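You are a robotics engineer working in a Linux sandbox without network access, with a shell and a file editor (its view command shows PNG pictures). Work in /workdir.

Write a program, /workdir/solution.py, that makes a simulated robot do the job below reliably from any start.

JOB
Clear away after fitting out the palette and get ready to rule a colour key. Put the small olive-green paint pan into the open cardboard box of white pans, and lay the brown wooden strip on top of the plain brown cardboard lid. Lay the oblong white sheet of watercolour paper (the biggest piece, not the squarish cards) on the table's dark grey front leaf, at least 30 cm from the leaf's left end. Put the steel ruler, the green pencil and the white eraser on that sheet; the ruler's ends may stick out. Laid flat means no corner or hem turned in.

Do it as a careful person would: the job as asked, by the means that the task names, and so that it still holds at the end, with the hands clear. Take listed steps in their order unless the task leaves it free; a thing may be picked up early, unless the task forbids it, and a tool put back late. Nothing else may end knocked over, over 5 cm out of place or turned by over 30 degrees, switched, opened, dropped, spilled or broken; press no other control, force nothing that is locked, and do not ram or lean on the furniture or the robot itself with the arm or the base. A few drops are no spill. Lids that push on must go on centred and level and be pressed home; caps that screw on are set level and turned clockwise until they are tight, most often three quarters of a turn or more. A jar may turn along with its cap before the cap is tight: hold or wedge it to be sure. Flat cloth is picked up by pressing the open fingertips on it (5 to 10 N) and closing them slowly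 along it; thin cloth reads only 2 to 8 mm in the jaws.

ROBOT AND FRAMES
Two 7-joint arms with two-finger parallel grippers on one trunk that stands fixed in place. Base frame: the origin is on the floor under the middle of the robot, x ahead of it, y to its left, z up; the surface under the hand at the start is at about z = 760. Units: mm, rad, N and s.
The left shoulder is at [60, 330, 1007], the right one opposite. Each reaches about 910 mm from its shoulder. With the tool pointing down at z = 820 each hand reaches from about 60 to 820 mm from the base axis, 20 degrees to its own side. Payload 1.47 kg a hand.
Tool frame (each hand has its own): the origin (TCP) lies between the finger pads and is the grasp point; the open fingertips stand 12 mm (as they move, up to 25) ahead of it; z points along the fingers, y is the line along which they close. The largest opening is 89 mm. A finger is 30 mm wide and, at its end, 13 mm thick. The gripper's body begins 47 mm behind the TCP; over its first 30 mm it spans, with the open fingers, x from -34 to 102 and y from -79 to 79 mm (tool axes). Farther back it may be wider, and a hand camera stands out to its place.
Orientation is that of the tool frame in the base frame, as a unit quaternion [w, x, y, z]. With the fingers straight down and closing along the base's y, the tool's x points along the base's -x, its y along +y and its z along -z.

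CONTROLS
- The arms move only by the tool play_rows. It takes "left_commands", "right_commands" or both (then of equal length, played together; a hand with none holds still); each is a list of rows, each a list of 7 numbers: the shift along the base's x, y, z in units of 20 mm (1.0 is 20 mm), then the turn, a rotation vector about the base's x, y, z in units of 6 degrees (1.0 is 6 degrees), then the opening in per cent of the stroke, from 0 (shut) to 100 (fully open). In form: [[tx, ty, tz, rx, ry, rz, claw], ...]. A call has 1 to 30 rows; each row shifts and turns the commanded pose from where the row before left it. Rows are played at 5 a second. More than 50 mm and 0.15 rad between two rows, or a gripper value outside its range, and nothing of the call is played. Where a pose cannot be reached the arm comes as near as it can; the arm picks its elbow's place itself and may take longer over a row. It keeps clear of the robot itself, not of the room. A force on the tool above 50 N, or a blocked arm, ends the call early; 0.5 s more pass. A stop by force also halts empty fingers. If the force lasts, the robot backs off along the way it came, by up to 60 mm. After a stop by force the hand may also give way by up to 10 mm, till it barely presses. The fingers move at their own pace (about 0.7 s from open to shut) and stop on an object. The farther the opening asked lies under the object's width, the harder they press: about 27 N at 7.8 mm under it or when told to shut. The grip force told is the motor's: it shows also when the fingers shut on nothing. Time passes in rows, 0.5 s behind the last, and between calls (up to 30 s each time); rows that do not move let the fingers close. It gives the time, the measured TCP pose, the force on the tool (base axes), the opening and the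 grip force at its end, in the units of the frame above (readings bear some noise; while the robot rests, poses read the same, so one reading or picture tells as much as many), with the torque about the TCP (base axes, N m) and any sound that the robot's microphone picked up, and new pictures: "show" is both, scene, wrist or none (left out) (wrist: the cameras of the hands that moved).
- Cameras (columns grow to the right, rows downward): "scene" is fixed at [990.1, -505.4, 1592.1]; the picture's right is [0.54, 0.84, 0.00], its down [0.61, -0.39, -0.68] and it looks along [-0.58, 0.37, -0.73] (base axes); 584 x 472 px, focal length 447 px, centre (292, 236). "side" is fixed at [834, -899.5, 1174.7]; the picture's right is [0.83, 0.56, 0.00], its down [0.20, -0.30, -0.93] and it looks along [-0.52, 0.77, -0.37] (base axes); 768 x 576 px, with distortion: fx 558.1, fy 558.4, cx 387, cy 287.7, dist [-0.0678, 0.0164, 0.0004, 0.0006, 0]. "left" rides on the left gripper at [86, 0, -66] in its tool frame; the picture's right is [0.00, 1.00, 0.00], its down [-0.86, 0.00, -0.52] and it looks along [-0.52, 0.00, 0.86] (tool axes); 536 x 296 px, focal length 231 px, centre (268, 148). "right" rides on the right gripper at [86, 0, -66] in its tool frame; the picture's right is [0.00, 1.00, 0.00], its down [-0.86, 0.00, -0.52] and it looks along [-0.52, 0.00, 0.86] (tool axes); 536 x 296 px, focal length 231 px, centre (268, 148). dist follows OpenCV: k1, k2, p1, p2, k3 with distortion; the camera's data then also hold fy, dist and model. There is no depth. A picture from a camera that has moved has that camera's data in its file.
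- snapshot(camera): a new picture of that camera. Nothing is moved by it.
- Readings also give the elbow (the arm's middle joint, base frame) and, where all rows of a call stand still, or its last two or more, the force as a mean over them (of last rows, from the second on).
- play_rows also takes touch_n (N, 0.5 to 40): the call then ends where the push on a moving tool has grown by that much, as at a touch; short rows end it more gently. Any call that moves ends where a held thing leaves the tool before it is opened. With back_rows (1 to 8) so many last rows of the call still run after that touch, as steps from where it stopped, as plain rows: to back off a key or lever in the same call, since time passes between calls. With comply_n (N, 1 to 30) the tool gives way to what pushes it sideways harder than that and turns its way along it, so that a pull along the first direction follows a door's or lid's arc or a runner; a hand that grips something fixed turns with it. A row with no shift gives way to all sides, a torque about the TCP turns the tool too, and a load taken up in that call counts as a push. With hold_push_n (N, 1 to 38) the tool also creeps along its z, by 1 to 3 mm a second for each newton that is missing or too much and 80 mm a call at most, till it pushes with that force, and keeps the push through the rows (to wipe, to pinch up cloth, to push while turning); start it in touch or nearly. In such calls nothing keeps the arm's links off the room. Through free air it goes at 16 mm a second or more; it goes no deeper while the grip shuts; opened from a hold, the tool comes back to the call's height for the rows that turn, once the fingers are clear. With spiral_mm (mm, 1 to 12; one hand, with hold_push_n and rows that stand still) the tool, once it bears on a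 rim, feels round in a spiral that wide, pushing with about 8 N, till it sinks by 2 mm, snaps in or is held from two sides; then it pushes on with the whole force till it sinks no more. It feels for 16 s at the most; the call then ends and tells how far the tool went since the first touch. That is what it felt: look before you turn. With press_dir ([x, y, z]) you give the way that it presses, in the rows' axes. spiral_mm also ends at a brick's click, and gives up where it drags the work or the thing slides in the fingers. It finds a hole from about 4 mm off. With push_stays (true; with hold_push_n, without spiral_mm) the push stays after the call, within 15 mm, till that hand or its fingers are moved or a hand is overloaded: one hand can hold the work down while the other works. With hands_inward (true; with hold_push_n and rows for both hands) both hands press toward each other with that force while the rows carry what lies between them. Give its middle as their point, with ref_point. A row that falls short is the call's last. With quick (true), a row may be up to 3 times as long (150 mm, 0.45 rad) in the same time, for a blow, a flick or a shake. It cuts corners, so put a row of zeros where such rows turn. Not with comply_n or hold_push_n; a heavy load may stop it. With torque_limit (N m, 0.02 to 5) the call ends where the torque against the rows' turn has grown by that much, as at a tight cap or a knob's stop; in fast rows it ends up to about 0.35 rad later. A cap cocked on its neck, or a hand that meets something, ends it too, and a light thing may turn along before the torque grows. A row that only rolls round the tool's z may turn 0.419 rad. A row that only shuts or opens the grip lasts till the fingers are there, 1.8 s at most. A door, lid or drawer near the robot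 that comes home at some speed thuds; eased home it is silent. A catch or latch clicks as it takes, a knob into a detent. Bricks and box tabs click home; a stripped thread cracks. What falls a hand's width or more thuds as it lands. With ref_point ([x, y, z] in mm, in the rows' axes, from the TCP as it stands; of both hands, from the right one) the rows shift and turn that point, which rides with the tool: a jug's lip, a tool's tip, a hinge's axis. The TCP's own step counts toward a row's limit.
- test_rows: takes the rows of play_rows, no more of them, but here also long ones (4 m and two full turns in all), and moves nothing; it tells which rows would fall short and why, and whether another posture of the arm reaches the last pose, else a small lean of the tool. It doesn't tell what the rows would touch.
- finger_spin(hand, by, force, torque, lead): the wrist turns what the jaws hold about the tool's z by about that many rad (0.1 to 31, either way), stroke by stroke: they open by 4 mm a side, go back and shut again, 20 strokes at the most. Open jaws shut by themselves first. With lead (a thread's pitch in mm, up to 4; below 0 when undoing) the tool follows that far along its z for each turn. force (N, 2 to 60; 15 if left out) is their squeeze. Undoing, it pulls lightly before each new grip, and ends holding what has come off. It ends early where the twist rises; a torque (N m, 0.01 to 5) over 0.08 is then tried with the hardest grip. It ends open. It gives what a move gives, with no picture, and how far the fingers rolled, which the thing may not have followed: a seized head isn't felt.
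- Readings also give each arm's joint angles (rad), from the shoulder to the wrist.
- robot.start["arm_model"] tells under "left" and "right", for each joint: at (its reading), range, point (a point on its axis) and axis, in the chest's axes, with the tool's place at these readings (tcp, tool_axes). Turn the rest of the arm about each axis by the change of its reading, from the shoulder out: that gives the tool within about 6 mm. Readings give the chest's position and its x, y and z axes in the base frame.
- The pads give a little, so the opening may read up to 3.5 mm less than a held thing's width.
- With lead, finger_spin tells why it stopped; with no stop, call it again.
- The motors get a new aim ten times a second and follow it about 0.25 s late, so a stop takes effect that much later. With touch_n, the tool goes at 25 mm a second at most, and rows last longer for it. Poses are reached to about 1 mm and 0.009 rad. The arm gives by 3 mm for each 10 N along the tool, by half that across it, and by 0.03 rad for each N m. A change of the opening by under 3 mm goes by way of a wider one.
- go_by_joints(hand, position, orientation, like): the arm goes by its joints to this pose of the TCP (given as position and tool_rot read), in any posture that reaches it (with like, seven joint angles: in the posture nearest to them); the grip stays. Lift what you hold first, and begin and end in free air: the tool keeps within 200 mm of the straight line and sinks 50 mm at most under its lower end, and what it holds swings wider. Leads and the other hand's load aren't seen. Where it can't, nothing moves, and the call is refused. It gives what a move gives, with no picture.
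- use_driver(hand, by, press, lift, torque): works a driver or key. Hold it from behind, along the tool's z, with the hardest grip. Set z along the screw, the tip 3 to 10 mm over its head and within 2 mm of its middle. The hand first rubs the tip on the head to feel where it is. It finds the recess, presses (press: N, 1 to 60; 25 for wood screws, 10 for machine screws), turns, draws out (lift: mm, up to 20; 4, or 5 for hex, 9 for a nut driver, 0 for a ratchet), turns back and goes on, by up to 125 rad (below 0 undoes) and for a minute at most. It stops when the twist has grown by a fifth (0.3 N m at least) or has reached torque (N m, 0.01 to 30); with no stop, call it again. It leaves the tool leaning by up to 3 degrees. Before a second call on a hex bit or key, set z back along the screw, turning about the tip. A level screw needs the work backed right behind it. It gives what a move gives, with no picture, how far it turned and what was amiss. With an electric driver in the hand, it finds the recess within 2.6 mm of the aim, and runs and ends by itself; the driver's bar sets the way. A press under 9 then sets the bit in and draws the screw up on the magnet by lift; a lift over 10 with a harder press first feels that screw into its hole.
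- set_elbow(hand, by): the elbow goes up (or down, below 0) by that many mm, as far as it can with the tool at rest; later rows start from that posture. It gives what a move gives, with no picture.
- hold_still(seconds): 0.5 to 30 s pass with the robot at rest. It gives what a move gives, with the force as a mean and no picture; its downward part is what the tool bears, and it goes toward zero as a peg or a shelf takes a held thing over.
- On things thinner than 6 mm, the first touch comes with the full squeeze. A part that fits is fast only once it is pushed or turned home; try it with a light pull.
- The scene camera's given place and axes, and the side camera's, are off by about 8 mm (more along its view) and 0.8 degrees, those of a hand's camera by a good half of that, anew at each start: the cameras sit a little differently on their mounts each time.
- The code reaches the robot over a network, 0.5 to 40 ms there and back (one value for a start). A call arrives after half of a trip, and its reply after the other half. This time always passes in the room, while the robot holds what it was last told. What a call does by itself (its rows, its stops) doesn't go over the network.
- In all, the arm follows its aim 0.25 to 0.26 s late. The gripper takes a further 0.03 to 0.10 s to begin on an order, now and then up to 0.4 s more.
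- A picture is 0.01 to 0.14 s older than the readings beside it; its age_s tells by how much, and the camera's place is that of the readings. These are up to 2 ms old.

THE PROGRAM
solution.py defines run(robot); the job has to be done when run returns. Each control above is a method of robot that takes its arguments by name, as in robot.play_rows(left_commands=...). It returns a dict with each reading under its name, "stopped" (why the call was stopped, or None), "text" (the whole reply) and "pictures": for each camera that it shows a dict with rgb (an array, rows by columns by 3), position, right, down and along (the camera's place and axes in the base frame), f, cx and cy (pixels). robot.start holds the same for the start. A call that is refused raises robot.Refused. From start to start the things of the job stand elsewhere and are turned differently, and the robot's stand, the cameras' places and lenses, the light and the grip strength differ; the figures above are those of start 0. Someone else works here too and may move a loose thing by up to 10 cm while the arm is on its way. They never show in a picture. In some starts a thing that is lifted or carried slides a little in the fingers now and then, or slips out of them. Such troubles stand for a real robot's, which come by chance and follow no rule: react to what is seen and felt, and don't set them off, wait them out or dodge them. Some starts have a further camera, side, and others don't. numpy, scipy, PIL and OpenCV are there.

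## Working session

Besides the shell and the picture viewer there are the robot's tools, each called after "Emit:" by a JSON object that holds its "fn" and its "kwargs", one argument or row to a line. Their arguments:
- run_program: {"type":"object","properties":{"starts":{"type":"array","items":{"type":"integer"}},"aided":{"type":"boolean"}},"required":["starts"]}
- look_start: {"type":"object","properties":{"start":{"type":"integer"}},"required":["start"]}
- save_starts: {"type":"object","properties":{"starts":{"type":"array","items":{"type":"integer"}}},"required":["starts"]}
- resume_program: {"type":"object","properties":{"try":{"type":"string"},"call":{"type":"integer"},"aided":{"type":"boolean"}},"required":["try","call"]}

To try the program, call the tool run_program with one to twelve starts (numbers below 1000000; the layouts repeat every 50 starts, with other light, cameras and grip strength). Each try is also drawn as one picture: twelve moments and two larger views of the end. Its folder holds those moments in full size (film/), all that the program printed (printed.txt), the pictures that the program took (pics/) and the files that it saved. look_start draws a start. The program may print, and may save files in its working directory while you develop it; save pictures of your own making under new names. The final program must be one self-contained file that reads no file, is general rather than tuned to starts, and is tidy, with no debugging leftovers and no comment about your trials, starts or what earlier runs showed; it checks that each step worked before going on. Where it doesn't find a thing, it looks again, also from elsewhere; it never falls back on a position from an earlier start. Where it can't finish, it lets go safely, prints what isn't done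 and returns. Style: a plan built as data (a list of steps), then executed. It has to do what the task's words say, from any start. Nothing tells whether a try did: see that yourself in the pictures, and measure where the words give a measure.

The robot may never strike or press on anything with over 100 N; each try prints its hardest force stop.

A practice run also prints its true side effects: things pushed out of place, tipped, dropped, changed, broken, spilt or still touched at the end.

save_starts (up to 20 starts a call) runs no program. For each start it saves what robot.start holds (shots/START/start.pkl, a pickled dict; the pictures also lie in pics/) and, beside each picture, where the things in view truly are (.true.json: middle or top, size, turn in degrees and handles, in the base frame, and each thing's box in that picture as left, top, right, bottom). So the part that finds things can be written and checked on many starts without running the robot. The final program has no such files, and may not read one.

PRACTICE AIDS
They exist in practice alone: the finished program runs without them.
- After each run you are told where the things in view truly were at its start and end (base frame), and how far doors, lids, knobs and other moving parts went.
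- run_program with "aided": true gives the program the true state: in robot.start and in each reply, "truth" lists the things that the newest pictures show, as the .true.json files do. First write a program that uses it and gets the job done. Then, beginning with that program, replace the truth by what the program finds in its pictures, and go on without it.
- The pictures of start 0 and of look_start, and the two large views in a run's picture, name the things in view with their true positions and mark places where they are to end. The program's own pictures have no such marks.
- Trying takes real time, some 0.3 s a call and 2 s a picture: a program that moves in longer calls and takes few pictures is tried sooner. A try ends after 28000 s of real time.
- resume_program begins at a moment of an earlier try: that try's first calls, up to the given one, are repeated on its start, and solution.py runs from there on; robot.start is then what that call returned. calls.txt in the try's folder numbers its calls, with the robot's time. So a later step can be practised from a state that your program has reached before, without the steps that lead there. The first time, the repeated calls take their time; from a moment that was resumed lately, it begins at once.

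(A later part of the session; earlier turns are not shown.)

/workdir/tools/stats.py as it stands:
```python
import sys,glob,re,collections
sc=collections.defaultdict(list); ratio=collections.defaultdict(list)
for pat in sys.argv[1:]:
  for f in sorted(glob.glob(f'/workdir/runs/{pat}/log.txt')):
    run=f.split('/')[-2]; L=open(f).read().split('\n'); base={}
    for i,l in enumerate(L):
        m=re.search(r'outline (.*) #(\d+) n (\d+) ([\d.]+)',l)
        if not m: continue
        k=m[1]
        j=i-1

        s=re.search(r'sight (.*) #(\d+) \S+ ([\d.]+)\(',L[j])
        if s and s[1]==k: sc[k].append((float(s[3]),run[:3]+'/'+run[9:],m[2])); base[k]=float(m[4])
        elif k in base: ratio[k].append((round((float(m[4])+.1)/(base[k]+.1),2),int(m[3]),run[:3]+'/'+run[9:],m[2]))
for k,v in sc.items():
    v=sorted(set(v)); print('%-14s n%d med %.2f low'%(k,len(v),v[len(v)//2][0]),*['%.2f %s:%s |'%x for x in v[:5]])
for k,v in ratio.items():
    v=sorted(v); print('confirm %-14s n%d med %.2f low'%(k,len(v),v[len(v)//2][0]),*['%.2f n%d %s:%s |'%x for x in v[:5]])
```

Emit:
{"fn": "run_program", "kwargs": {
  "starts": [69,75,76,77,78,79,100,101,106,107]
}}

```text
start 69: the program ran to its end; ended at 327 s after 193 calls; force stops 0; side effects: none; picture: runs/018_start69/film.png
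truly, at the start (base frame, mm): full pan middle [496.0, -380.0, 765.0], turned 11.0 degrees; cardboard box middle [682.0, -355.0, 779.0], turned -66.0 degrees; wooden strip middle [725.0, -240.0, 767.0], turned 161.0 degrees; cardboard box lid middle [740.0, -130.0, 772.0], turned -90.0 degrees; watercolour paper sheet middle [745.0, 150.0, 760.0]; table front leaf top [441.0, -200.0, 760.0], turned -90.0 degrees; steel ruler middle [610.0, 150.0, 761.0], turned -90.0 degrees; pencil middle [509.0, 310.0, 764.0], turned -89.0 degrees; eraser middle [399.0, 19.0, 766.0], turned -39.0 degrees; full pan middle [638.0, -359.0, 789.0], turned 25.0 degrees; half pan middle [653.0, -345.0, 789.0], turned -64.0 degrees; full pan middle [668.0, -327.0, 789.0], turned 26.0 degrees; half pan middle [686.0, -317.0, 789.0], turned 17.0 degrees; full pan middle [667.0, -361.0, 779.0], turned -65.0 degrees; full pan middle [665.0, -395.0, 789.0], turned 26.0 degrees; half pan middle [655.0, -403.0, 779.0], turned 24.0 degrees
truly, at the end (base frame, mm): full pan middle [702.0, -361.0, 789.0], turned 24.0 degrees; cardboard box middle [682.0, -355.0, 779.0], turned -66.0 degrees; wooden strip middle [739.0, -129.0, 787.0], turned -149.0 degrees; cardboard box lid middle [740.0, -130.0, 772.0], turned -90.0 degrees; watercolour paper sheet middle [446.0, 226.0, 760.0]; table front leaf top [441.0, -200.0, 760.0], turned -90.0 degrees; steel ruler middle [444.0, 226.0, 762.0], turned -94.0 degrees; pencil middle [482.0, 221.0, 764.0], turned -94.0 degrees; eraser middle [405.0, 227.0, 766.0], turned -94.0 degrees; full pan middle [638.0, -359.0, 789.0], turned 25.0 degrees; sponge middle [656.0, 427.0, 776.0]; full pan middle [665.0, -395.0, 789.0], turned 26.0 degrees; half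 pan middle [653.0, -345.0, 789.0], turned -64.0 degrees; full pan middle [674.0, -385.0, 779.0], turned -66.0 degrees; full pan middle [667.0, -361.0, 779.0], turned -65.0 degrees; full pan middle [668.0, -327.0, 789.0], turned 26.0 degrees
truly, parts that move: kitchen scale tare button slides from 0 (shut) to 2 (open) mm: -0 at the start, -0 to -0 on the way, -0 at the end; paper tin lid turns from 0 (shut) to 150 (open) degrees: -0 at the start, -0 to -0 on the way, -0 at the end
327 All done.

start 75: the program ran to its end; ended at 344 s after 196 calls; force stops 0; side effects: none; picture: runs/018_start75/film.png
truly, at the start (base frame, mm): full pan middle [444.0, -163.0, 765.0], turned 62.0 degrees; cardboard box middle [626.0, -382.0, 779.0], turned -143.0 degrees; wooden strip middle [567.0, -165.0, 767.0], turned 55.0 degrees; cardboard box lid middle [674.0, -99.0, 772.0], turned 0.0 degrees; watercolour paper sheet middle [695.0, 200.0, 760.0]; table front leaf top [391.0, -150.0, 760.0], turned -90.0 degrees; steel ruler middle [576.0, 257.0, 761.0], turned -96.0 degrees; pencil middle [296.0, 275.0, 764.0], turned 63.0 degrees; eraser middle [501.0, 100.0, 766.0], turned 104.0 degrees; half pan middle [574.0, -367.0, 779.0], turned -53.0 degrees; full pan middle [584.0, -375.0, 789.0], turned -51.0 degrees; full pan middle [612.0, -340.0, 789.0], turned -52.0 degrees; full pan middle [595.0, -382.0, 779.0], turned -143.0 degrees; half pan middle [629.0, -352.0, 789.0], turned -141.0 degrees; full pan middle [631.0, -333.0, 769.0], turned -142.0 degrees; full pan middle [617.0, -369.0, 779.0], turned -142.0 degrees
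truly, at the end (base frame, mm): full pan middle [622.0, -392.0, 789.0], turned 127.0 degrees; cardboard box middle [626.0, -382.0, 779.0], turned -143.0 degrees; wooden strip middle [674.0, -99.0, 787.0], turned 50.0 degrees; cardboard box lid middle [674.0, -99.0, 772.0], turned 0.0 degrees; watercolour paper sheet middle [391.0, 200.0, 760.0]; table front leaf top [391.0, -150.0, 760.0], turned -90.0 degrees; steel ruler middle [392.0, 200.0, 762.0], turned -90.0 degrees; pencil middle [428.0, 200.0, 764.0], turned 90.0 degrees; eraser middle [355.0, 200.0, 766.0], turned 90.0 degrees; kitchen scale tare button middle [564.0, 545.0, 779.0], slid to -0.0 (shut 0.0, open 2.0); full pan middle [584.0, -375.0, 789.0], turned -51.0 degrees; half pan middle [574.0, -367.0, 779.0], turned -53.0 degrees; sponge middle [606.0, 477.0, 776.0]; full pan middle [595.0, -382.0, 779.0], turned -143.0 degrees; full pan middle [614.0, -409.0, 779.0], turned -143.0 degrees; full pan middle [620.0, -431.0, 769.0], turned -142.0 degrees
truly, parts that move: kitchen scale tare button slides from 0 (shut) to 2 (open) mm: -0 at the start, -0 to -0 on the way, -0 at the end; paper tin lid turns from 0 (shut) to 150 (open) degrees: -0 at the start, -0 to -0 on the way, -0 at the end
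344 All done.

start 76: the program ran to its end; ended at 350 s after 210 calls; force stops 0; side effects: none; picture: runs/018_start76/film.png
truly, at the start (base frame, mm): full pan middle [464.0, -595.0, 765.0], turned -116.0 degrees; cardboard box middle [646.0, -399.0, 779.0], turned 153.0 degrees; wooden strip middle [576.0, -209.0, 767.0], turned 174.0 degrees; cardboard box lid middle [628.0, -100.0, 772.0], turned -56.0 degrees; watercolour paper sheet middle [695.0, 150.0, 760.0]; table front leaf top [391.0, -200.0, 760.0], turned -90.0 degrees; steel ruler middle [544.0, 215.0, 761.0], turned -70.0 degrees; pencil middle [322.0, 362.0, 764.0], turned -48.0 degrees; eraser middle [400.0, 97.0, 766.0], turned 149.0 degrees; full pan middle [633.0, -358.0, 789.0], turned -114.0 degrees; half pan middle [636.0, -346.0, 779.0], turned -116.0 degrees; full pan middle [630.0, -352.0, 769.0], turned 153.0 degrees; full pan middle [633.0, -372.0, 779.0], turned 154.0 degrees; full pan middle [615.0, -384.0, 769.0], turned 152.0 degrees; full pan middle [616.0, -399.0, 779.0], turned 154.0 degrees; half pan middle [654.0, -353.0, 779.0], turned -116.0 degrees
truly, at the end (base frame, mm): full pan middle [628.0, -406.0, 789.0], turned -117.0 degrees; cardboard box middle [646.0, -399.0, 779.0], turned 153.0 degrees; wooden strip middle [628.0, -101.0, 787.0], turned 174.0 degrees; cardboard box lid middle [628.0, -100.0, 772.0], turned -56.0 degrees; watercolour paper sheet middle [392.0, 149.0, 760.0]; table front leaf top [391.0, -200.0, 760.0], turned -90.0 degrees; steel ruler middle [392.0, 147.0, 762.0], turned -89.0 degrees; pencil middle [354.0, 147.0, 764.0], turned -89.0 degrees; eraser middle [430.0, 150.0, 766.0], turned 91.0 degrees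; sponge middle [606.0, 427.0, 776.0]; full pan middle [599.0, -415.0, 769.0], turned 155.0 degrees; full pan middle [616.0, -399.0, 779.0], turned 154.0 degrees; full pan middle [620.0, -425.0, 769.0], turned 155.0 degrees; full pan middle [636.0, -413.0, 779.0], turned 154.0 degrees; full pan middle [615.0, -384.0, 769.0], turned 152.0 degrees; full pan middle [640.0, -436.0, 769.0], turned 155.0 degrees
truly, parts that move: kitchen scale tare button slides from 0 (shut) to 2 (open) mm: -0 at the start, -0 to -0 on the way, -0 at the end; paper tin lid turns from 0 (shut) to 150 (open) degrees: -0 at the start, -0 to -0 on the way, -0 at the end
350 All done.

start 77: the program ran to its end; ended at 465 s after 274 calls; force stops 0; side effects: none; picture: runs/018_start77/film.png
truly, at the start (base frame, mm): full pan middle [502.0, -51.0, 765.0], turned -6.0 degrees; cardboard box middle [701.0, -227.0, 779.0], turned -32.0 degrees; wooden strip middle [685.0, -50.0, 767.0], turned -90.0 degrees; cardboard box lid middle [790.0, -30.0, 772.0], turned -90.0 degrees; watercolour paper sheet middle [795.0, 250.0, 760.0]; table front leaf top [491.0, -100.0, 760.0], turned -90.0 degrees; steel ruler middle [677.0, 282.0, 761.0], turned -90.0 degrees; pencil middle [626.0, 152.0, 764.0], turned -98.0 degrees; eraser middle [492.0, 141.0, 766.0], turned 54.0 degrees; full pan middle [674.0, -212.0, 789.0], turned 60.0 degrees; half pan middle [683.0, -193.0, 789.0], turned 52.0 degrees; full pan middle [670.0, -206.0, 779.0], turned -32.0 degrees; half pan middle [672.0, -235.0, 789.0], turned -30.0 degrees; full pan middle [667.0, -255.0, 789.0], turned 59.0 degrees; full pan middle [653.0, -240.0, 769.0], turned -31.0 degrees; full pan middle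 [686.0, -180.0, 779.0], turned -32.0 degrees
truly, at the end (base frame, mm): full pan middle [721.0, -220.0, 789.0], turned -122.0 degrees; cardboard box middle [701.0, -227.0, 779.0], turned -32.0 degrees; wooden strip middle [791.0, -30.0, 787.0], turned -149.0 degrees; cardboard box lid middle [790.0, -30.0, 772.0], turned -90.0 degrees; watercolour paper sheet middle [492.0, 249.0, 760.0]; table front leaf top [491.0, -100.0, 760.0], turned -90.0 degrees; steel ruler middle [493.0, 248.0, 762.0], turned -90.0 degrees; pencil middle [455.0, 246.0, 764.0], turned -90.0 degrees; eraser middle [531.0, 274.0, 766.0], turned 90.0 degrees; kitchen scale tare button middle [664.0, 595.0, 779.0], slid to -0.0 (shut 0.0, open 2.0); sponge middle [706.0, 527.0, 776.0]; full pan middle [667.0, -255.0, 789.0], turned 59.0 degrees; full pan middle [668.0, -258.0, 779.0], turned 58.0 degrees
truly, parts that move: kitchen scale tare button slides from 0 (shut) to 2 (open) mm: -0 at the start, -0 to -0 on the way, -0 at the end; paper tin lid turns from 0 (shut) to 150 (open) degrees: -0 at the start, -0 to -0 on the way, -0 at the end
142 sheet on the front leaf: the ruler slipped out of the fingers
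172 sheet on the front leaf: the ruler slipped out of the fingers
252 sheet on the front leaf: the eraser slipped out of the fingers
465 All done.

start 78: the program ran to its end; ended at 353 s after 204 calls; force stops 0; side effects: none; picture: runs/018_start78/film.png
truly, at the start (base frame, mm): full pan middle [511.0, -437.0, 765.0], turned 171.0 degrees; cardboard box middle [670.0, -314.0, 779.0], turned -69.0 degrees; wooden strip middle [635.0, -100.0, 767.0], turned -90.0 degrees; cardboard box lid middle [727.0, -53.0, 772.0], turned 156.0 degrees; watercolour paper sheet middle [745.0, 200.0, 760.0]; table front leaf top [441.0, -150.0, 760.0], turned -90.0 degrees; steel ruler middle [610.0, 200.0, 761.0], turned -90.0 degrees; pencil middle [384.0, 141.0, 764.0], turned -139.0 degrees; eraser middle [478.0, 369.0, 766.0], turned -130.0 degrees; full pan middle [626.0, -316.0, 789.0], turned 22.0 degrees; half pan middle [642.0, -303.0, 789.0], turned -67.0 degrees; full pan middle [625.0, -319.0, 779.0], turned 21.0 degrees; full pan middle [658.0, -286.0, 789.0], turned 23.0 degrees; half pan middle [651.0, -302.0, 779.0], turned -69.0 degrees; half pan middle [676.0, -277.0, 789.0], turned 14.0 degrees; half pan middle [633.0, -342.0, 779.0], turned 21.0 degrees
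truly, at the end (base frame, mm): full pan middle [691.0, -320.0, 789.0], turned -159.0 degrees; cardboard box middle [670.0, -314.0, 779.0], turned -69.0 degrees; wooden strip middle [729.0, -52.0, 787.0], turned -154.0 degrees; cardboard box lid middle [727.0, -53.0, 772.0], turned 156.0 degrees; watercolour paper sheet middle [442.0, 201.0, 760.0]; table front leaf top [441.0, -150.0, 760.0], turned -90.0 degrees; steel ruler middle [443.0, 200.0, 762.0], turned -89.0 degrees; pencil middle [406.0, 199.0, 764.0], turned -89.0 degrees; eraser middle [482.0, 226.0, 766.0], turned -90.0 degrees; sponge middle [656.0, 477.0, 776.0]; half pan middle [633.0, -342.0, 779.0], turned 21.0 degrees; full pan middle [626.0, -316.0, 789.0], turned 22.0 degrees; full pan middle [651.0, -353.0, 789.0], turned 23.0 degrees; full pan middle [625.0, -319.0, 779.0], turned 21.0 degrees; full pan middle [661.0, -343.0, 779.0], turned -69.0 degrees; half pan middle [642.0, -303.0, 789.0], turned -67.0 degrees
truly, parts that move: kitchen scale tare button slides from 0 (shut) to 2 (open) mm: -0 at the start, -0 to -0 on the way, -0 at the end; paper tin lid turns from 0 (shut) to 150 (open) degrees: -0 at the start, -0 to -0 on the way, -0 at the end
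353 All done.

start 79: the program ran to its end; ended at 340 s after 205 calls; force stops 0; side effects: none; picture: runs/018_start79/film.png
truly, at the start (base frame, mm): full pan middle [563.0, -149.0, 765.0], turned 40.0 degrees; cardboard box middle [642.0, -402.0, 779.0], turned 76.0 degrees; wooden strip middle [775.0, -227.0, 767.0], turned -173.0 degrees; cardboard box lid middle [721.0, -113.0, 772.0], turned 88.0 degrees; watercolour paper sheet middle [745.0, 200.0, 760.0]; table front leaf top [441.0, -150.0, 760.0], turned -90.0 degrees; steel ruler middle [597.0, 173.0, 761.0], turned -101.0 degrees; pencil middle [407.0, 19.0, 764.0], turned -106.0 degrees; eraser middle [369.0, 309.0, 766.0], turned -95.0 degrees; full pan middle [616.0, -360.0, 769.0], turned 78.0 degrees; full pan middle [610.0, -383.0, 769.0], turned 78.0 degrees; full pan middle [635.0, -374.0, 779.0], turned 77.0 degrees; full pan middle [626.0, -396.0, 779.0], turned 77.0 degrees; full pan middle [605.0, -405.0, 769.0], turned 78.0 degrees; half pan middle [615.0, -430.0, 789.0], turned 160.0 degrees; full pan middle [602.0, -431.0, 779.0], turned 77.0 degrees
truly, at the end (base frame, mm): full pan middle [632.0, -384.0, 789.0], turned -14.0 degrees; cardboard box middle [642.0, -402.0, 779.0], turned 76.0 degrees; wooden strip middle [722.0, -114.0, 787.0], turned -152.0 degrees; cardboard box lid middle [721.0, -113.0, 772.0], turned 88.0 degrees; watercolour paper sheet middle [442.0, 200.0, 760.0]; table front leaf top [441.0, -150.0, 760.0], turned -90.0 degrees; steel ruler middle [442.0, 197.0, 762.0], turned -90.0 degrees; pencil middle [405.0, 198.0, 764.0], turned -90.0 degrees; eraser middle [482.0, 224.0, 766.0], turned -90.0 degrees; full pan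 middle [602.0, -431.0, 779.0], turned 77.0 degrees; half pan middle [615.0, -430.0, 789.0], turned 160.0 degrees; full pan middle [605.0, -405.0, 769.0], turned 78.0 degrees; full pan middle [636.0, -433.0, 789.0], turned 169.0 degrees; full pan middle [621.0, -415.0, 779.0], turned 77.0 degrees; full pan middle [627.0, -396.0, 779.0], turned 77.0 degrees; full pan middle [610.0, -383.0, 769.0], turned 78.0 degrees
truly, parts that move: kitchen scale tare button slides from 0 (shut) to 2 (open) mm: -0 at the start, -0 to -0 on the way, -0 at the end; paper tin lid turns from 0 (shut) to 150 (open) degrees: -0 at the start, -0 to -0 on the way, -0 at the end; pan rack spring tab turns from -5 (shut) to 12 (open) degrees: -1.3 at the start, -1.3 to -1.3 on the way, -1.3 at the end; pan rack spring tab turns from -5 (shut) to 12 (open) degrees: -1.3 at the start, -1.3 to -1.3 on the way, -1.3 at the end; pan rack spring tab turns from -5 (shut) to 12 (open) degrees: -1.3 at the start, -1.3 to -1.3 on the way, -1.3 at the end
340 All done.

start 100: the program ran to its end; ended at 405 s after 254 calls; force stops 0; side effects: none; picture: runs/018_start100/film.png
truly, at the start (base frame, mm): full pan middle [394.0, -537.0, 765.0], turned 43.0 degrees; cardboard box middle [585.0, -336.0, 779.0], turned -177.0 degrees; wooden strip middle [589.0, -223.0, 767.0], turned 17.0 degrees; cardboard box lid middle [644.0, -117.0, 772.0], turned 101.0 degrees; watercolour paper sheet middle [695.0, 200.0, 760.0]; table front leaf top [391.0, -150.0, 760.0], turned -90.0 degrees; steel ruler middle [560.0, 200.0, 761.0], turned -90.0 degrees; pencil middle [392.0, 413.0, 764.0], turned -104.0 degrees; eraser middle [355.0, 125.0, 766.0], turned -74.0 degrees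; full pan middle [554.0, -307.0, 789.0], turned -84.0 degrees; half pan middle [550.0, -295.0, 779.0], turned -86.0 degrees; half pan middle [569.0, -292.0, 779.0], turned -86.0 degrees; full pan middle [560.0, -319.0, 779.0], turned -176.0 degrees; full pan middle [597.0, -294.0, 789.0], turned -85.0 degrees; half pan middle [604.0, -313.0, 789.0], turned -175.0 degrees; full pan middle [585.0, -320.0, 779.0], turned -175.0 degrees
truly, at the end (base frame, mm): full pan middle [576.0, -347.0, 789.0], turned 93.0 degrees; cardboard box middle [585.0, -336.0, 779.0], turned -177.0 degrees; wooden strip middle [645.0, -117.0, 787.0], turned 43.0 degrees; cardboard box lid middle [644.0, -117.0, 772.0], turned 101.0 degrees; watercolour paper sheet middle [392.0, 200.0, 760.0]; table front leaf top [391.0, -150.0, 760.0], turned -90.0 degrees; steel ruler middle [391.0, 200.0, 762.0], turned -90.0 degrees; pencil middle [427.0, 202.0, 764.0], turned 89.0 degrees; eraser middle [352.0, 175.0, 766.0], turned -90.0 degrees; kitchen scale tare button middle [564.0, 545.0, 779.0], slid to -0.0 (shut 0.0, open 2.0); full pan middle [553.0, -373.0, 769.0], turned -175.0 degrees; sponge middle [606.0, 477.0, 776.0]; full pan middle [559.0, -351.0, 779.0], turned -176.0 degrees; full pan middle [576.0, -372.0, 769.0], turned -175.0 degrees; full pan middle [583.0, -353.0, 779.0], turned -176.0 degrees; full pan middle [554.0, -307.0, 789.0], turned -84.0 degrees
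truly, parts that move: kitchen scale tare button slides from 0 (shut) to 2 (open) mm: -0 at the start, -0 to -0 on the way, -0 at the end; mixing flap turns from 0 (shut) to 184 (open) degrees: 184 at the start, 184 to 184 on the way, 184 at the end; paper tin lid turns from 0 (shut) to 150 (open) degrees: -0 at the start, -0 to -0 on the way, -0 at the end
165 sheet on the front leaf: the pencil slipped out of the fingers
405 All done.

start 101: the program ran to its end; ended at 378 s after 224 calls; force stops 0; side effects: none; picture: runs/018_start101/film.png
truly, at the start (base frame, mm): full pan middle [403.0, -461.0, 765.0], turned -103.0 degrees; cardboard box middle [603.0, -374.0, 779.0], turned -16.0 degrees; wooden strip middle [579.0, -169.0, 767.0], turned 66.0 degrees; cardboard box lid middle [681.0, -98.0, 772.0], turned -172.0 degrees; watercolour paper sheet middle [695.0, 150.0, 760.0]; table front leaf top [391.0, -200.0, 760.0], turned -90.0 degrees; steel ruler middle [547.0, 109.0, 761.0], turned 69.0 degrees; pencil middle [328.0, 121.0, 764.0], turned -86.0 degrees; eraser middle [425.0, -13.0, 766.0], turned -165.0 degrees; full pan middle [573.0, -367.0, 789.0], turned 77.0 degrees; half pan middle [577.0, -347.0, 789.0], turned 68.0 degrees; half pan middle [577.0, -390.0, 789.0], turned -14.0 degrees; full pan middle [578.0, -410.0, 789.0], turned 76.0 degrees; full pan middle [576.0, -333.0, 779.0], turned -15.0 degrees; full pan middle [561.0, -400.0, 769.0], turned -15.0 degrees; half pan middle [581.0, -382.0, 779.0], turned -15.0 degrees
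truly, at the end (base frame, mm): full pan middle [621.0, -365.0, 789.0], turned -105.0 degrees; cardboard box middle [603.0, -374.0, 779.0], turned -16.0 degrees; wooden strip middle [681.0, -99.0, 787.0], turned 58.0 degrees; cardboard box lid middle [681.0, -98.0, 772.0], turned -172.0 degrees; watercolour paper sheet middle [391.0, 200.0, 760.0]; table front leaf top [391.0, -200.0, 760.0], turned -90.0 degrees; steel ruler middle [391.0, 201.0, 762.0], turned 90.0 degrees; pencil middle [354.0, 200.0, 764.0], turned -90.0 degrees; eraser middle [428.0, 199.0, 766.0], turned -90.0 degrees; full pan middle [578.0, -410.0, 789.0], turned 76.0 degrees; full pan middle [580.0, -413.0, 779.0], turned 75.0 degrees; half pan middle [577.0, -390.0, 789.0], turned -14.0 degrees; full pan middle [573.0, -367.0, 789.0], turned 77.0 degrees; half pan middle [581.0, -382.0, 779.0], turned -15.0 degrees; half pan middle [604.0, -421.0, 779.0], turned 75.0 degrees; half pan middle [577.0, -347.0, 789.0], turned 68.0 degrees
truly, parts that move: kitchen scale tare button slides from 0 (shut) to 2 (open) mm: -0 at the start, -0 to -0 on the way, -0 at the end; paper tin lid turns from 0 (shut) to 150 (open) degrees: -0 at the start, -0 to -0 on the way, -0 at the end
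98 wooden strip on the cardboard lid: the fingers missed the wooden strip
378 All done.

start 106: the program ran to its end; ended at 369 s after 229 calls; force stops 0; side effects: none; picture: runs/018_start106/film.png
truly, at the start (base frame, mm): full pan middle [520.0, -399.0, 765.0], turned 143.0 degrees; cardboard box middle [692.0, -399.0, 779.0], turned -87.0 degrees; wooden strip middle [705.0, -58.0, 767.0], turned 96.0 degrees; cardboard box lid middle [727.0, -231.0, 772.0], turned 177.0 degrees; watercolour paper sheet middle [795.0, 200.0, 760.0]; table front leaf top [491.0, -150.0, 760.0], turned -90.0 degrees; steel ruler middle [684.0, 164.0, 762.0], turned -79.0 degrees; pencil middle [404.0, 348.0, 764.0], turned -113.0 degrees; eraser middle [556.0, 87.0, 766.0], turned -7.0 degrees; full pan middle [650.0, -388.0, 789.0], turned 5.0 degrees; full pan middle [647.0, -390.0, 779.0], turned 4.0 degrees
truly, at the end (base frame, mm): full pan middle [704.0, -409.0, 789.0], turned -175.0 degrees; cardboard box middle [692.0, -399.0, 779.0], turned -87.0 degrees; wooden strip middle [726.0, -231.0, 787.0], turned 48.0 degrees; cardboard box lid middle [727.0, -231.0, 772.0], turned 177.0 degrees; watercolour paper sheet middle [495.0, 200.0, 760.0]; table front leaf top [491.0, -150.0, 760.0], turned -90.0 degrees; steel ruler middle [493.0, 199.0, 762.0], turned -92.0 degrees; pencil middle [533.0, 198.0, 764.0], turned -90.0 degrees; eraser middle [456.0, 226.0, 766.0], turned 90.0 degrees; half pan middle [651.0, -434.0, 779.0], turned 4.0 degrees; half pan middle [648.0, -415.0, 779.0], turned 4.0 degrees; full pan middle [663.0, -431.0, 789.0], turned 6.0 degrees; full pan middle [650.0, -388.0, 789.0], turned 5.0 degrees; kitchen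 scale tare button middle [664.0, 545.0, 779.0], slid to -0.0 (shut 0.0, open 2.0); full pan middle [647.0, -390.0, 779.0], turned 4.0 degrees; full pan middle [675.0, -424.0, 779.0], turned -86.0 degrees
truly, parts that move: kitchen scale tare button slides from 0 (shut) to 2 (open) mm: -0 at the start, -0 to -0 on the way, -0 at the end; paper tin lid turns from 0 (shut) to 150 (open) degrees: -0 at the start, -0 to -0 on the way, -0 at the end
100 wooden strip on the cardboard lid: the wooden strip slipped out of the fingers
235 ruler on the sheet: the ruler slipped out of the fingers
369 All done.

start 107: the program ran to its end; ended at 355 s after 213 calls; force stops 0; side effects: none; picture: runs/018_start107/film.png
truly, at the start (base frame, mm): full pan middle [379.0, -286.0, 765.0], turned -157.0 degrees; cardboard box middle [584.0, -434.0, 779.0], turned -86.0 degrees; wooden strip middle [708.0, -270.0, 767.0], turned 160.0 degrees; cardboard box lid middle [674.0, -62.0, 772.0], turned -70.0 degrees; watercolour paper sheet middle [695.0, 200.0, 760.0]; table front leaf top [391.0, -150.0, 760.0], turned -90.0 degrees; steel ruler middle [590.0, 194.0, 761.0], turned 96.0 degrees; pencil middle [407.0, 104.0, 764.0], turned 168.0 degrees; eraser middle [456.0, 413.0, 766.0], turned 47.0 degrees; full pan middle [541.0, -423.0, 789.0], turned 6.0 degrees; full pan middle [545.0, -403.0, 769.0], turned -85.0 degrees; half pan middle [560.0, -415.0, 789.0], turned -84.0 degrees; full pan middle [580.0, -403.0, 789.0], turned 7.0 degrees; full pan middle [539.0, -426.0, 779.0], turned 5.0 degrees; half pan middle [601.0, -400.0, 789.0], turned -2.0 degrees; half pan middle [569.0, -417.0, 779.0], turned -85.0 degrees
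truly, at the end (base frame, mm): full pan middle [598.0, -447.0, 789.0], turned -175.0 degrees; cardboard box middle [584.0, -434.0, 779.0], turned -86.0 degrees; wooden strip middle [674.0, -62.0, 787.0], turned 160.0 degrees; cardboard box lid middle [674.0, -62.0, 772.0], turned -70.0 degrees; watercolour paper sheet middle [392.0, 199.0, 760.0]; table front leaf top [391.0, -150.0, 760.0], turned -90.0 degrees; steel ruler middle [391.0, 199.0, 762.0], turned 90.0 degrees; pencil middle [429.0, 201.0, 764.0], turned 90.0 degrees; eraser middle [353.0, 199.0, 766.0], turned 90.0 degrees; half pan middle [540.0, -451.0, 779.0], turned 5.0 degrees; full pan middle [555.0, -466.0, 789.0], turned 7.0 degrees; full pan middle [541.0, -423.0, 789.0], turned 6.0 degrees; full pan middle [539.0, -426.0, 779.0], turned 5.0 degrees; full pan middle [552.0, -472.0, 769.0], turned -86.0 degrees; half pan middle [560.0, -415.0, 789.0], turned -84.0 degrees; full pan middle [550.0, -448.0, 769.0], turned -87.0 degrees
truly, parts that move: kitchen scale tare button slides from 0 (shut) to 2 (open) mm: -0 at the start, -0 to -0 on the way, -0 at the end; paper tin lid turns from 0 (shut) to 150 (open) degrees: -0 at the start, -0 to -0 on the way, -0 at the end; mixing flap turns from 0 (shut) to 184 (open) degrees: 184 at the start, 184 to 184 on the way, 184 at the end; pan rack spring tab turns from -5 (shut) to 12 (open) degrees: -1.3 at the start, -1.3 to -1.3 on the way, -1.3 at the end; pan rack spring tab turns from -5 (shut) to 12 (open) degrees: -1.3 at the start, -1.3 to -1.3 on the way, -1.3 at the end; pan rack spring tab turns from -5 (shut) to 12 (open) degrees: -1.3 at the start, -1.3 to -1.3 on the way, -1.3 at the end; pan rack spring tab turns from -5 (shut)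 to 12 (open) degrees: -1.3 at the start, -1.3 to -1.3 on the way, -1.3 at the end
355 All done.
```

View /workdir/runs/018_start101/film.png

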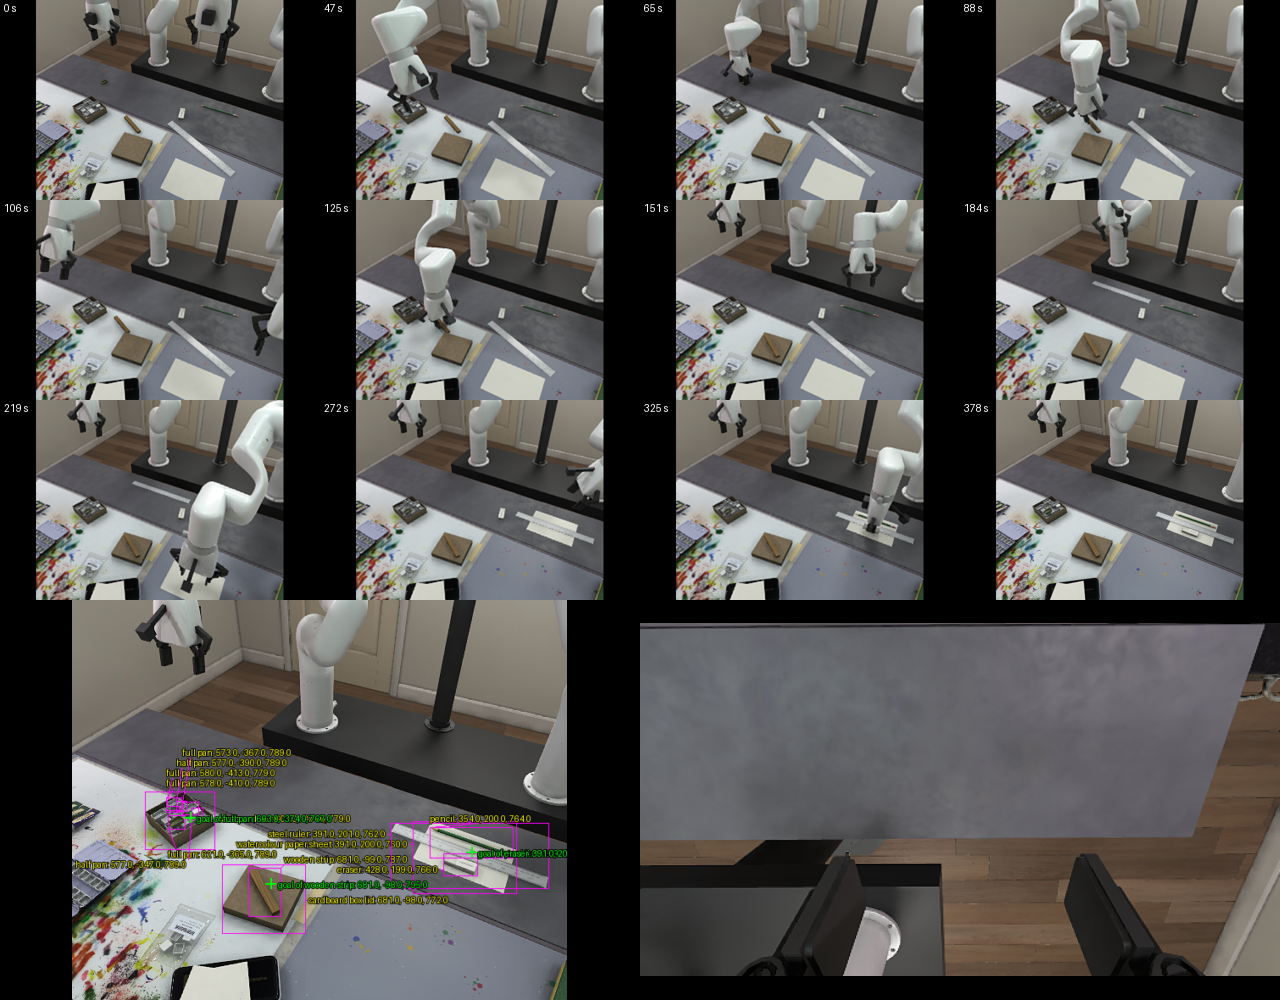

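```bash
cd /workdir; python3 tools/stats.py '018_*'; grep -B12 -A12 "fingers missed" runs/018_start101/log.txt | cut -c1-170; cat runs/018_start101/printed.txt
```

```text
box of pans    n41 med 0.51 low 0.44 018/79:17 | 0.44 018/79:55 | 0.45 018/79:12 | 0.46 018/76:57 | 0.47 018/75:55 |
olive pan      n31 med 0.63 low 0.36 018/79:11 | 0.45 018/77:11 | 0.52 018/76:11 | 0.54 018/100:11 | 0.55 018/79:17 |
cardboard lid  n33 med 0.66 low 0.61 018/69:22 | 0.62 018/76:22 | 0.62 018/78:56 | 0.63 018/69:56 | 0.63 018/76:58 |
wooden strip   n33 med 0.78 low 0.60 018/79:19 | 0.76 018/106:64 | 0.76 018/69:22 | 0.77 018/100:22 | 0.77 018/106:26 |
sheet          n124 med 0.63 low 0.40 018/69:61 | 0.52 018/69:53 | 0.52 018/79:48 | 0.53 018/101:64 | 0.53 018/101:73 |
ruler          n103 med 0.69 low 0.40 018/69:45 | 0.42 018/69:51 | 0.46 018/69:60 | 0.47 018/69:38 | 0.48 018/69:38 |
pencil         n86 med 0.77 low 0.47 018/101:36 | 0.48 018/100:25 | 0.59 018/79:25 | 0.62 018/78:25 | 0.67 018/107:25 |
eraser         n52 med 0.82 low 0.33 018/69:62 | 0.44 018/100:74 | 0.53 018/107:67 | 0.54 018/107:58 | 0.54 018/76:65 |
confirm olive pan      n10 med 0.83 low 0.67 n64 018/76:15 | 0.70 n64 018/101:15 | 0.77 n64 018/106:15 | 0.78 n64 018/107:15 | 0.82 n64 018/78:15 |
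confirm box of pans    n10 med 0.94 low 0.71 n39 018/107:16 | 0.73 n39 018/78:16 | 0.74 n34 018/69:16 | 0.78 n39 018/101:16 | 0.79 n38 018/77:16 |
confirm wooden strip   n12 med 0.99 low 0.92 n59 018/69:20 | 0.92 n64 018/75:20 | 0.97 n55 018/101:20 | 0.98 n56 018/106:20 | 0.98 n64 018/78:20 |
confirm cardboard lid  n10 med 1.00 low 0.97 n40 018/107:21 | 0.97 n42 018/76:21 | 0.99 n41 018/100:21 | 0.99 n41 018/78:21 | 1.00 n28 018/77:21 |
confirm ruler          n23 med 0.95 low 0.78 n22 018/101:38 | 0.83 n20 018/101:46 | 0.84 n22 018/77:59 | 0.87 n22 018/100:45 | 0.91 n21 018/75:35 |
confirm pencil         n20 med 0.98 low 0.87 n58 018/69:29 | 0.89 n61 018/106:49 | 0.91 n56 018/76:29 | 0.95 n55 018/107:29 | 0.97 n46 018/107:45 |
confirm eraser         n17 med 0.94 low 0.82 n64 018/77:42 | 0.89 n54 018/79:50 | 0.89 n63 018/79:31 | 0.90 n64 018/106:57 | 0.90 n64 018/69:49 |
confirm sheet          n42 med 0.99 low 0.94 n27 018/69:36 | 0.95 n46 018/69:32 | 0.96 n28 018/77:60 | 0.96 n31 018/79:51 | 0.96 n37 018/75:42 |
  84.0   outline wooden strip #19 n 64 0.88
  84.0 transfer wooden strip right open 29 off -0 [579.0 -168.7 785.0 h66 l0] [681.3 -98.4 805.0 h58 l0] (681.3 -98.4 58.0° z780) 0.2s
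  88.3     play r 15  [581.2 -169.6 817.4 h66 l0] o28.3/29 ff0 fz0.1 
  88.3   outline wooden strip #20 n 55 0.85
  90.4     play r 8 {'touch_n': 3.0} [577.6 -168.6 791.1 h66 l-0] o28.3/29 ff0 fz0.6 
  92.3     play r 10 {'touch_n': 3.0} [579.8 -168.0 787.1 h66 l0] o28.7/29 ff0 fz0.7 stopped in row 7 (right hand): the force on the tool changed by as much as was asked;
  92.3   touch 2.1
  93.0     play r 1  [580.0 -168.2 789.2 h66 l0] o28.5/29 ff0 fz0.3 
  94.3     play r 3  [580.0 -168.2 789.2 h66 l0] o7.1/7 ff0 fz1.3 
  95.0     play r 1  [580.0 -168.2 789.2 h66 l0] o7.1/7 ff0 fz0.3 
  96.3     play r 3  [580.0 -168.2 789.2 h66 l0] o14.1/14 ff0 fz0.2 
  97.6     play r 4  [578.7 -167.5 835.7 h66 l0] o14.1/14 ff0 fz0.0 
  97.6 PRINT wooden strip on the cardboard lid: the fingers missed the wooden strip
  99.7 sight cardboard lid #21 0.3s 0.82(681.0 -98.4 98.3° z760) 0.82(681.0 -98.4 98.2° z760)
  99.7   outline cardboard lid #21 n 64 0.80
  99.7 sight wooden strip #29 1.7s 0.83(600.7 -207.1 65.6° z760) 0.18(608.0 -191.8 60.0° z760)
 117.8 sight wooden strip #30 0.2s 0.83(600.4 -207.1 66.3° z760) 0.83(600.5 -207.0 66.3° z760)
 117.8   outline wooden strip #30 n 64 0.85
 117.8 transfer wooden strip right open 29 off -0 [600.5 -207.0 785.0 h66 l0] [681.0 -98.4 805.0 h58 l0] (681.0 -98.4 58.2° z780) 0.2s
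 121.1     play r 10  [601.2 -207.9 818.0 h66 l-0] o29.4/29 ff0 fz0.4 
 121.1   outline wooden strip #31 n 62 0.85
 123.2     play r 8 {'touch_n': 3.0} [599.3 -207.0 792.1 h66 l-0] o29.4/29 ff0 fz-0.9 
 124.8     play r 11 {'touch_n': 3.0} [600.2 -206.6 787.0 h66 l-0] o29.4/29 ff0 fz-0.5 stopped in row 6 (right hand): the force on the tool changed by as much as was aske
 124.8   touch 2.0
 125.5     play r 1  [600.2 -206.6 789.2 h66 l0] o29.4/29 ff0 fz-0.2 
98 wooden strip on the cardboard lid: the fingers missed the wooden strip
378 All done.
```

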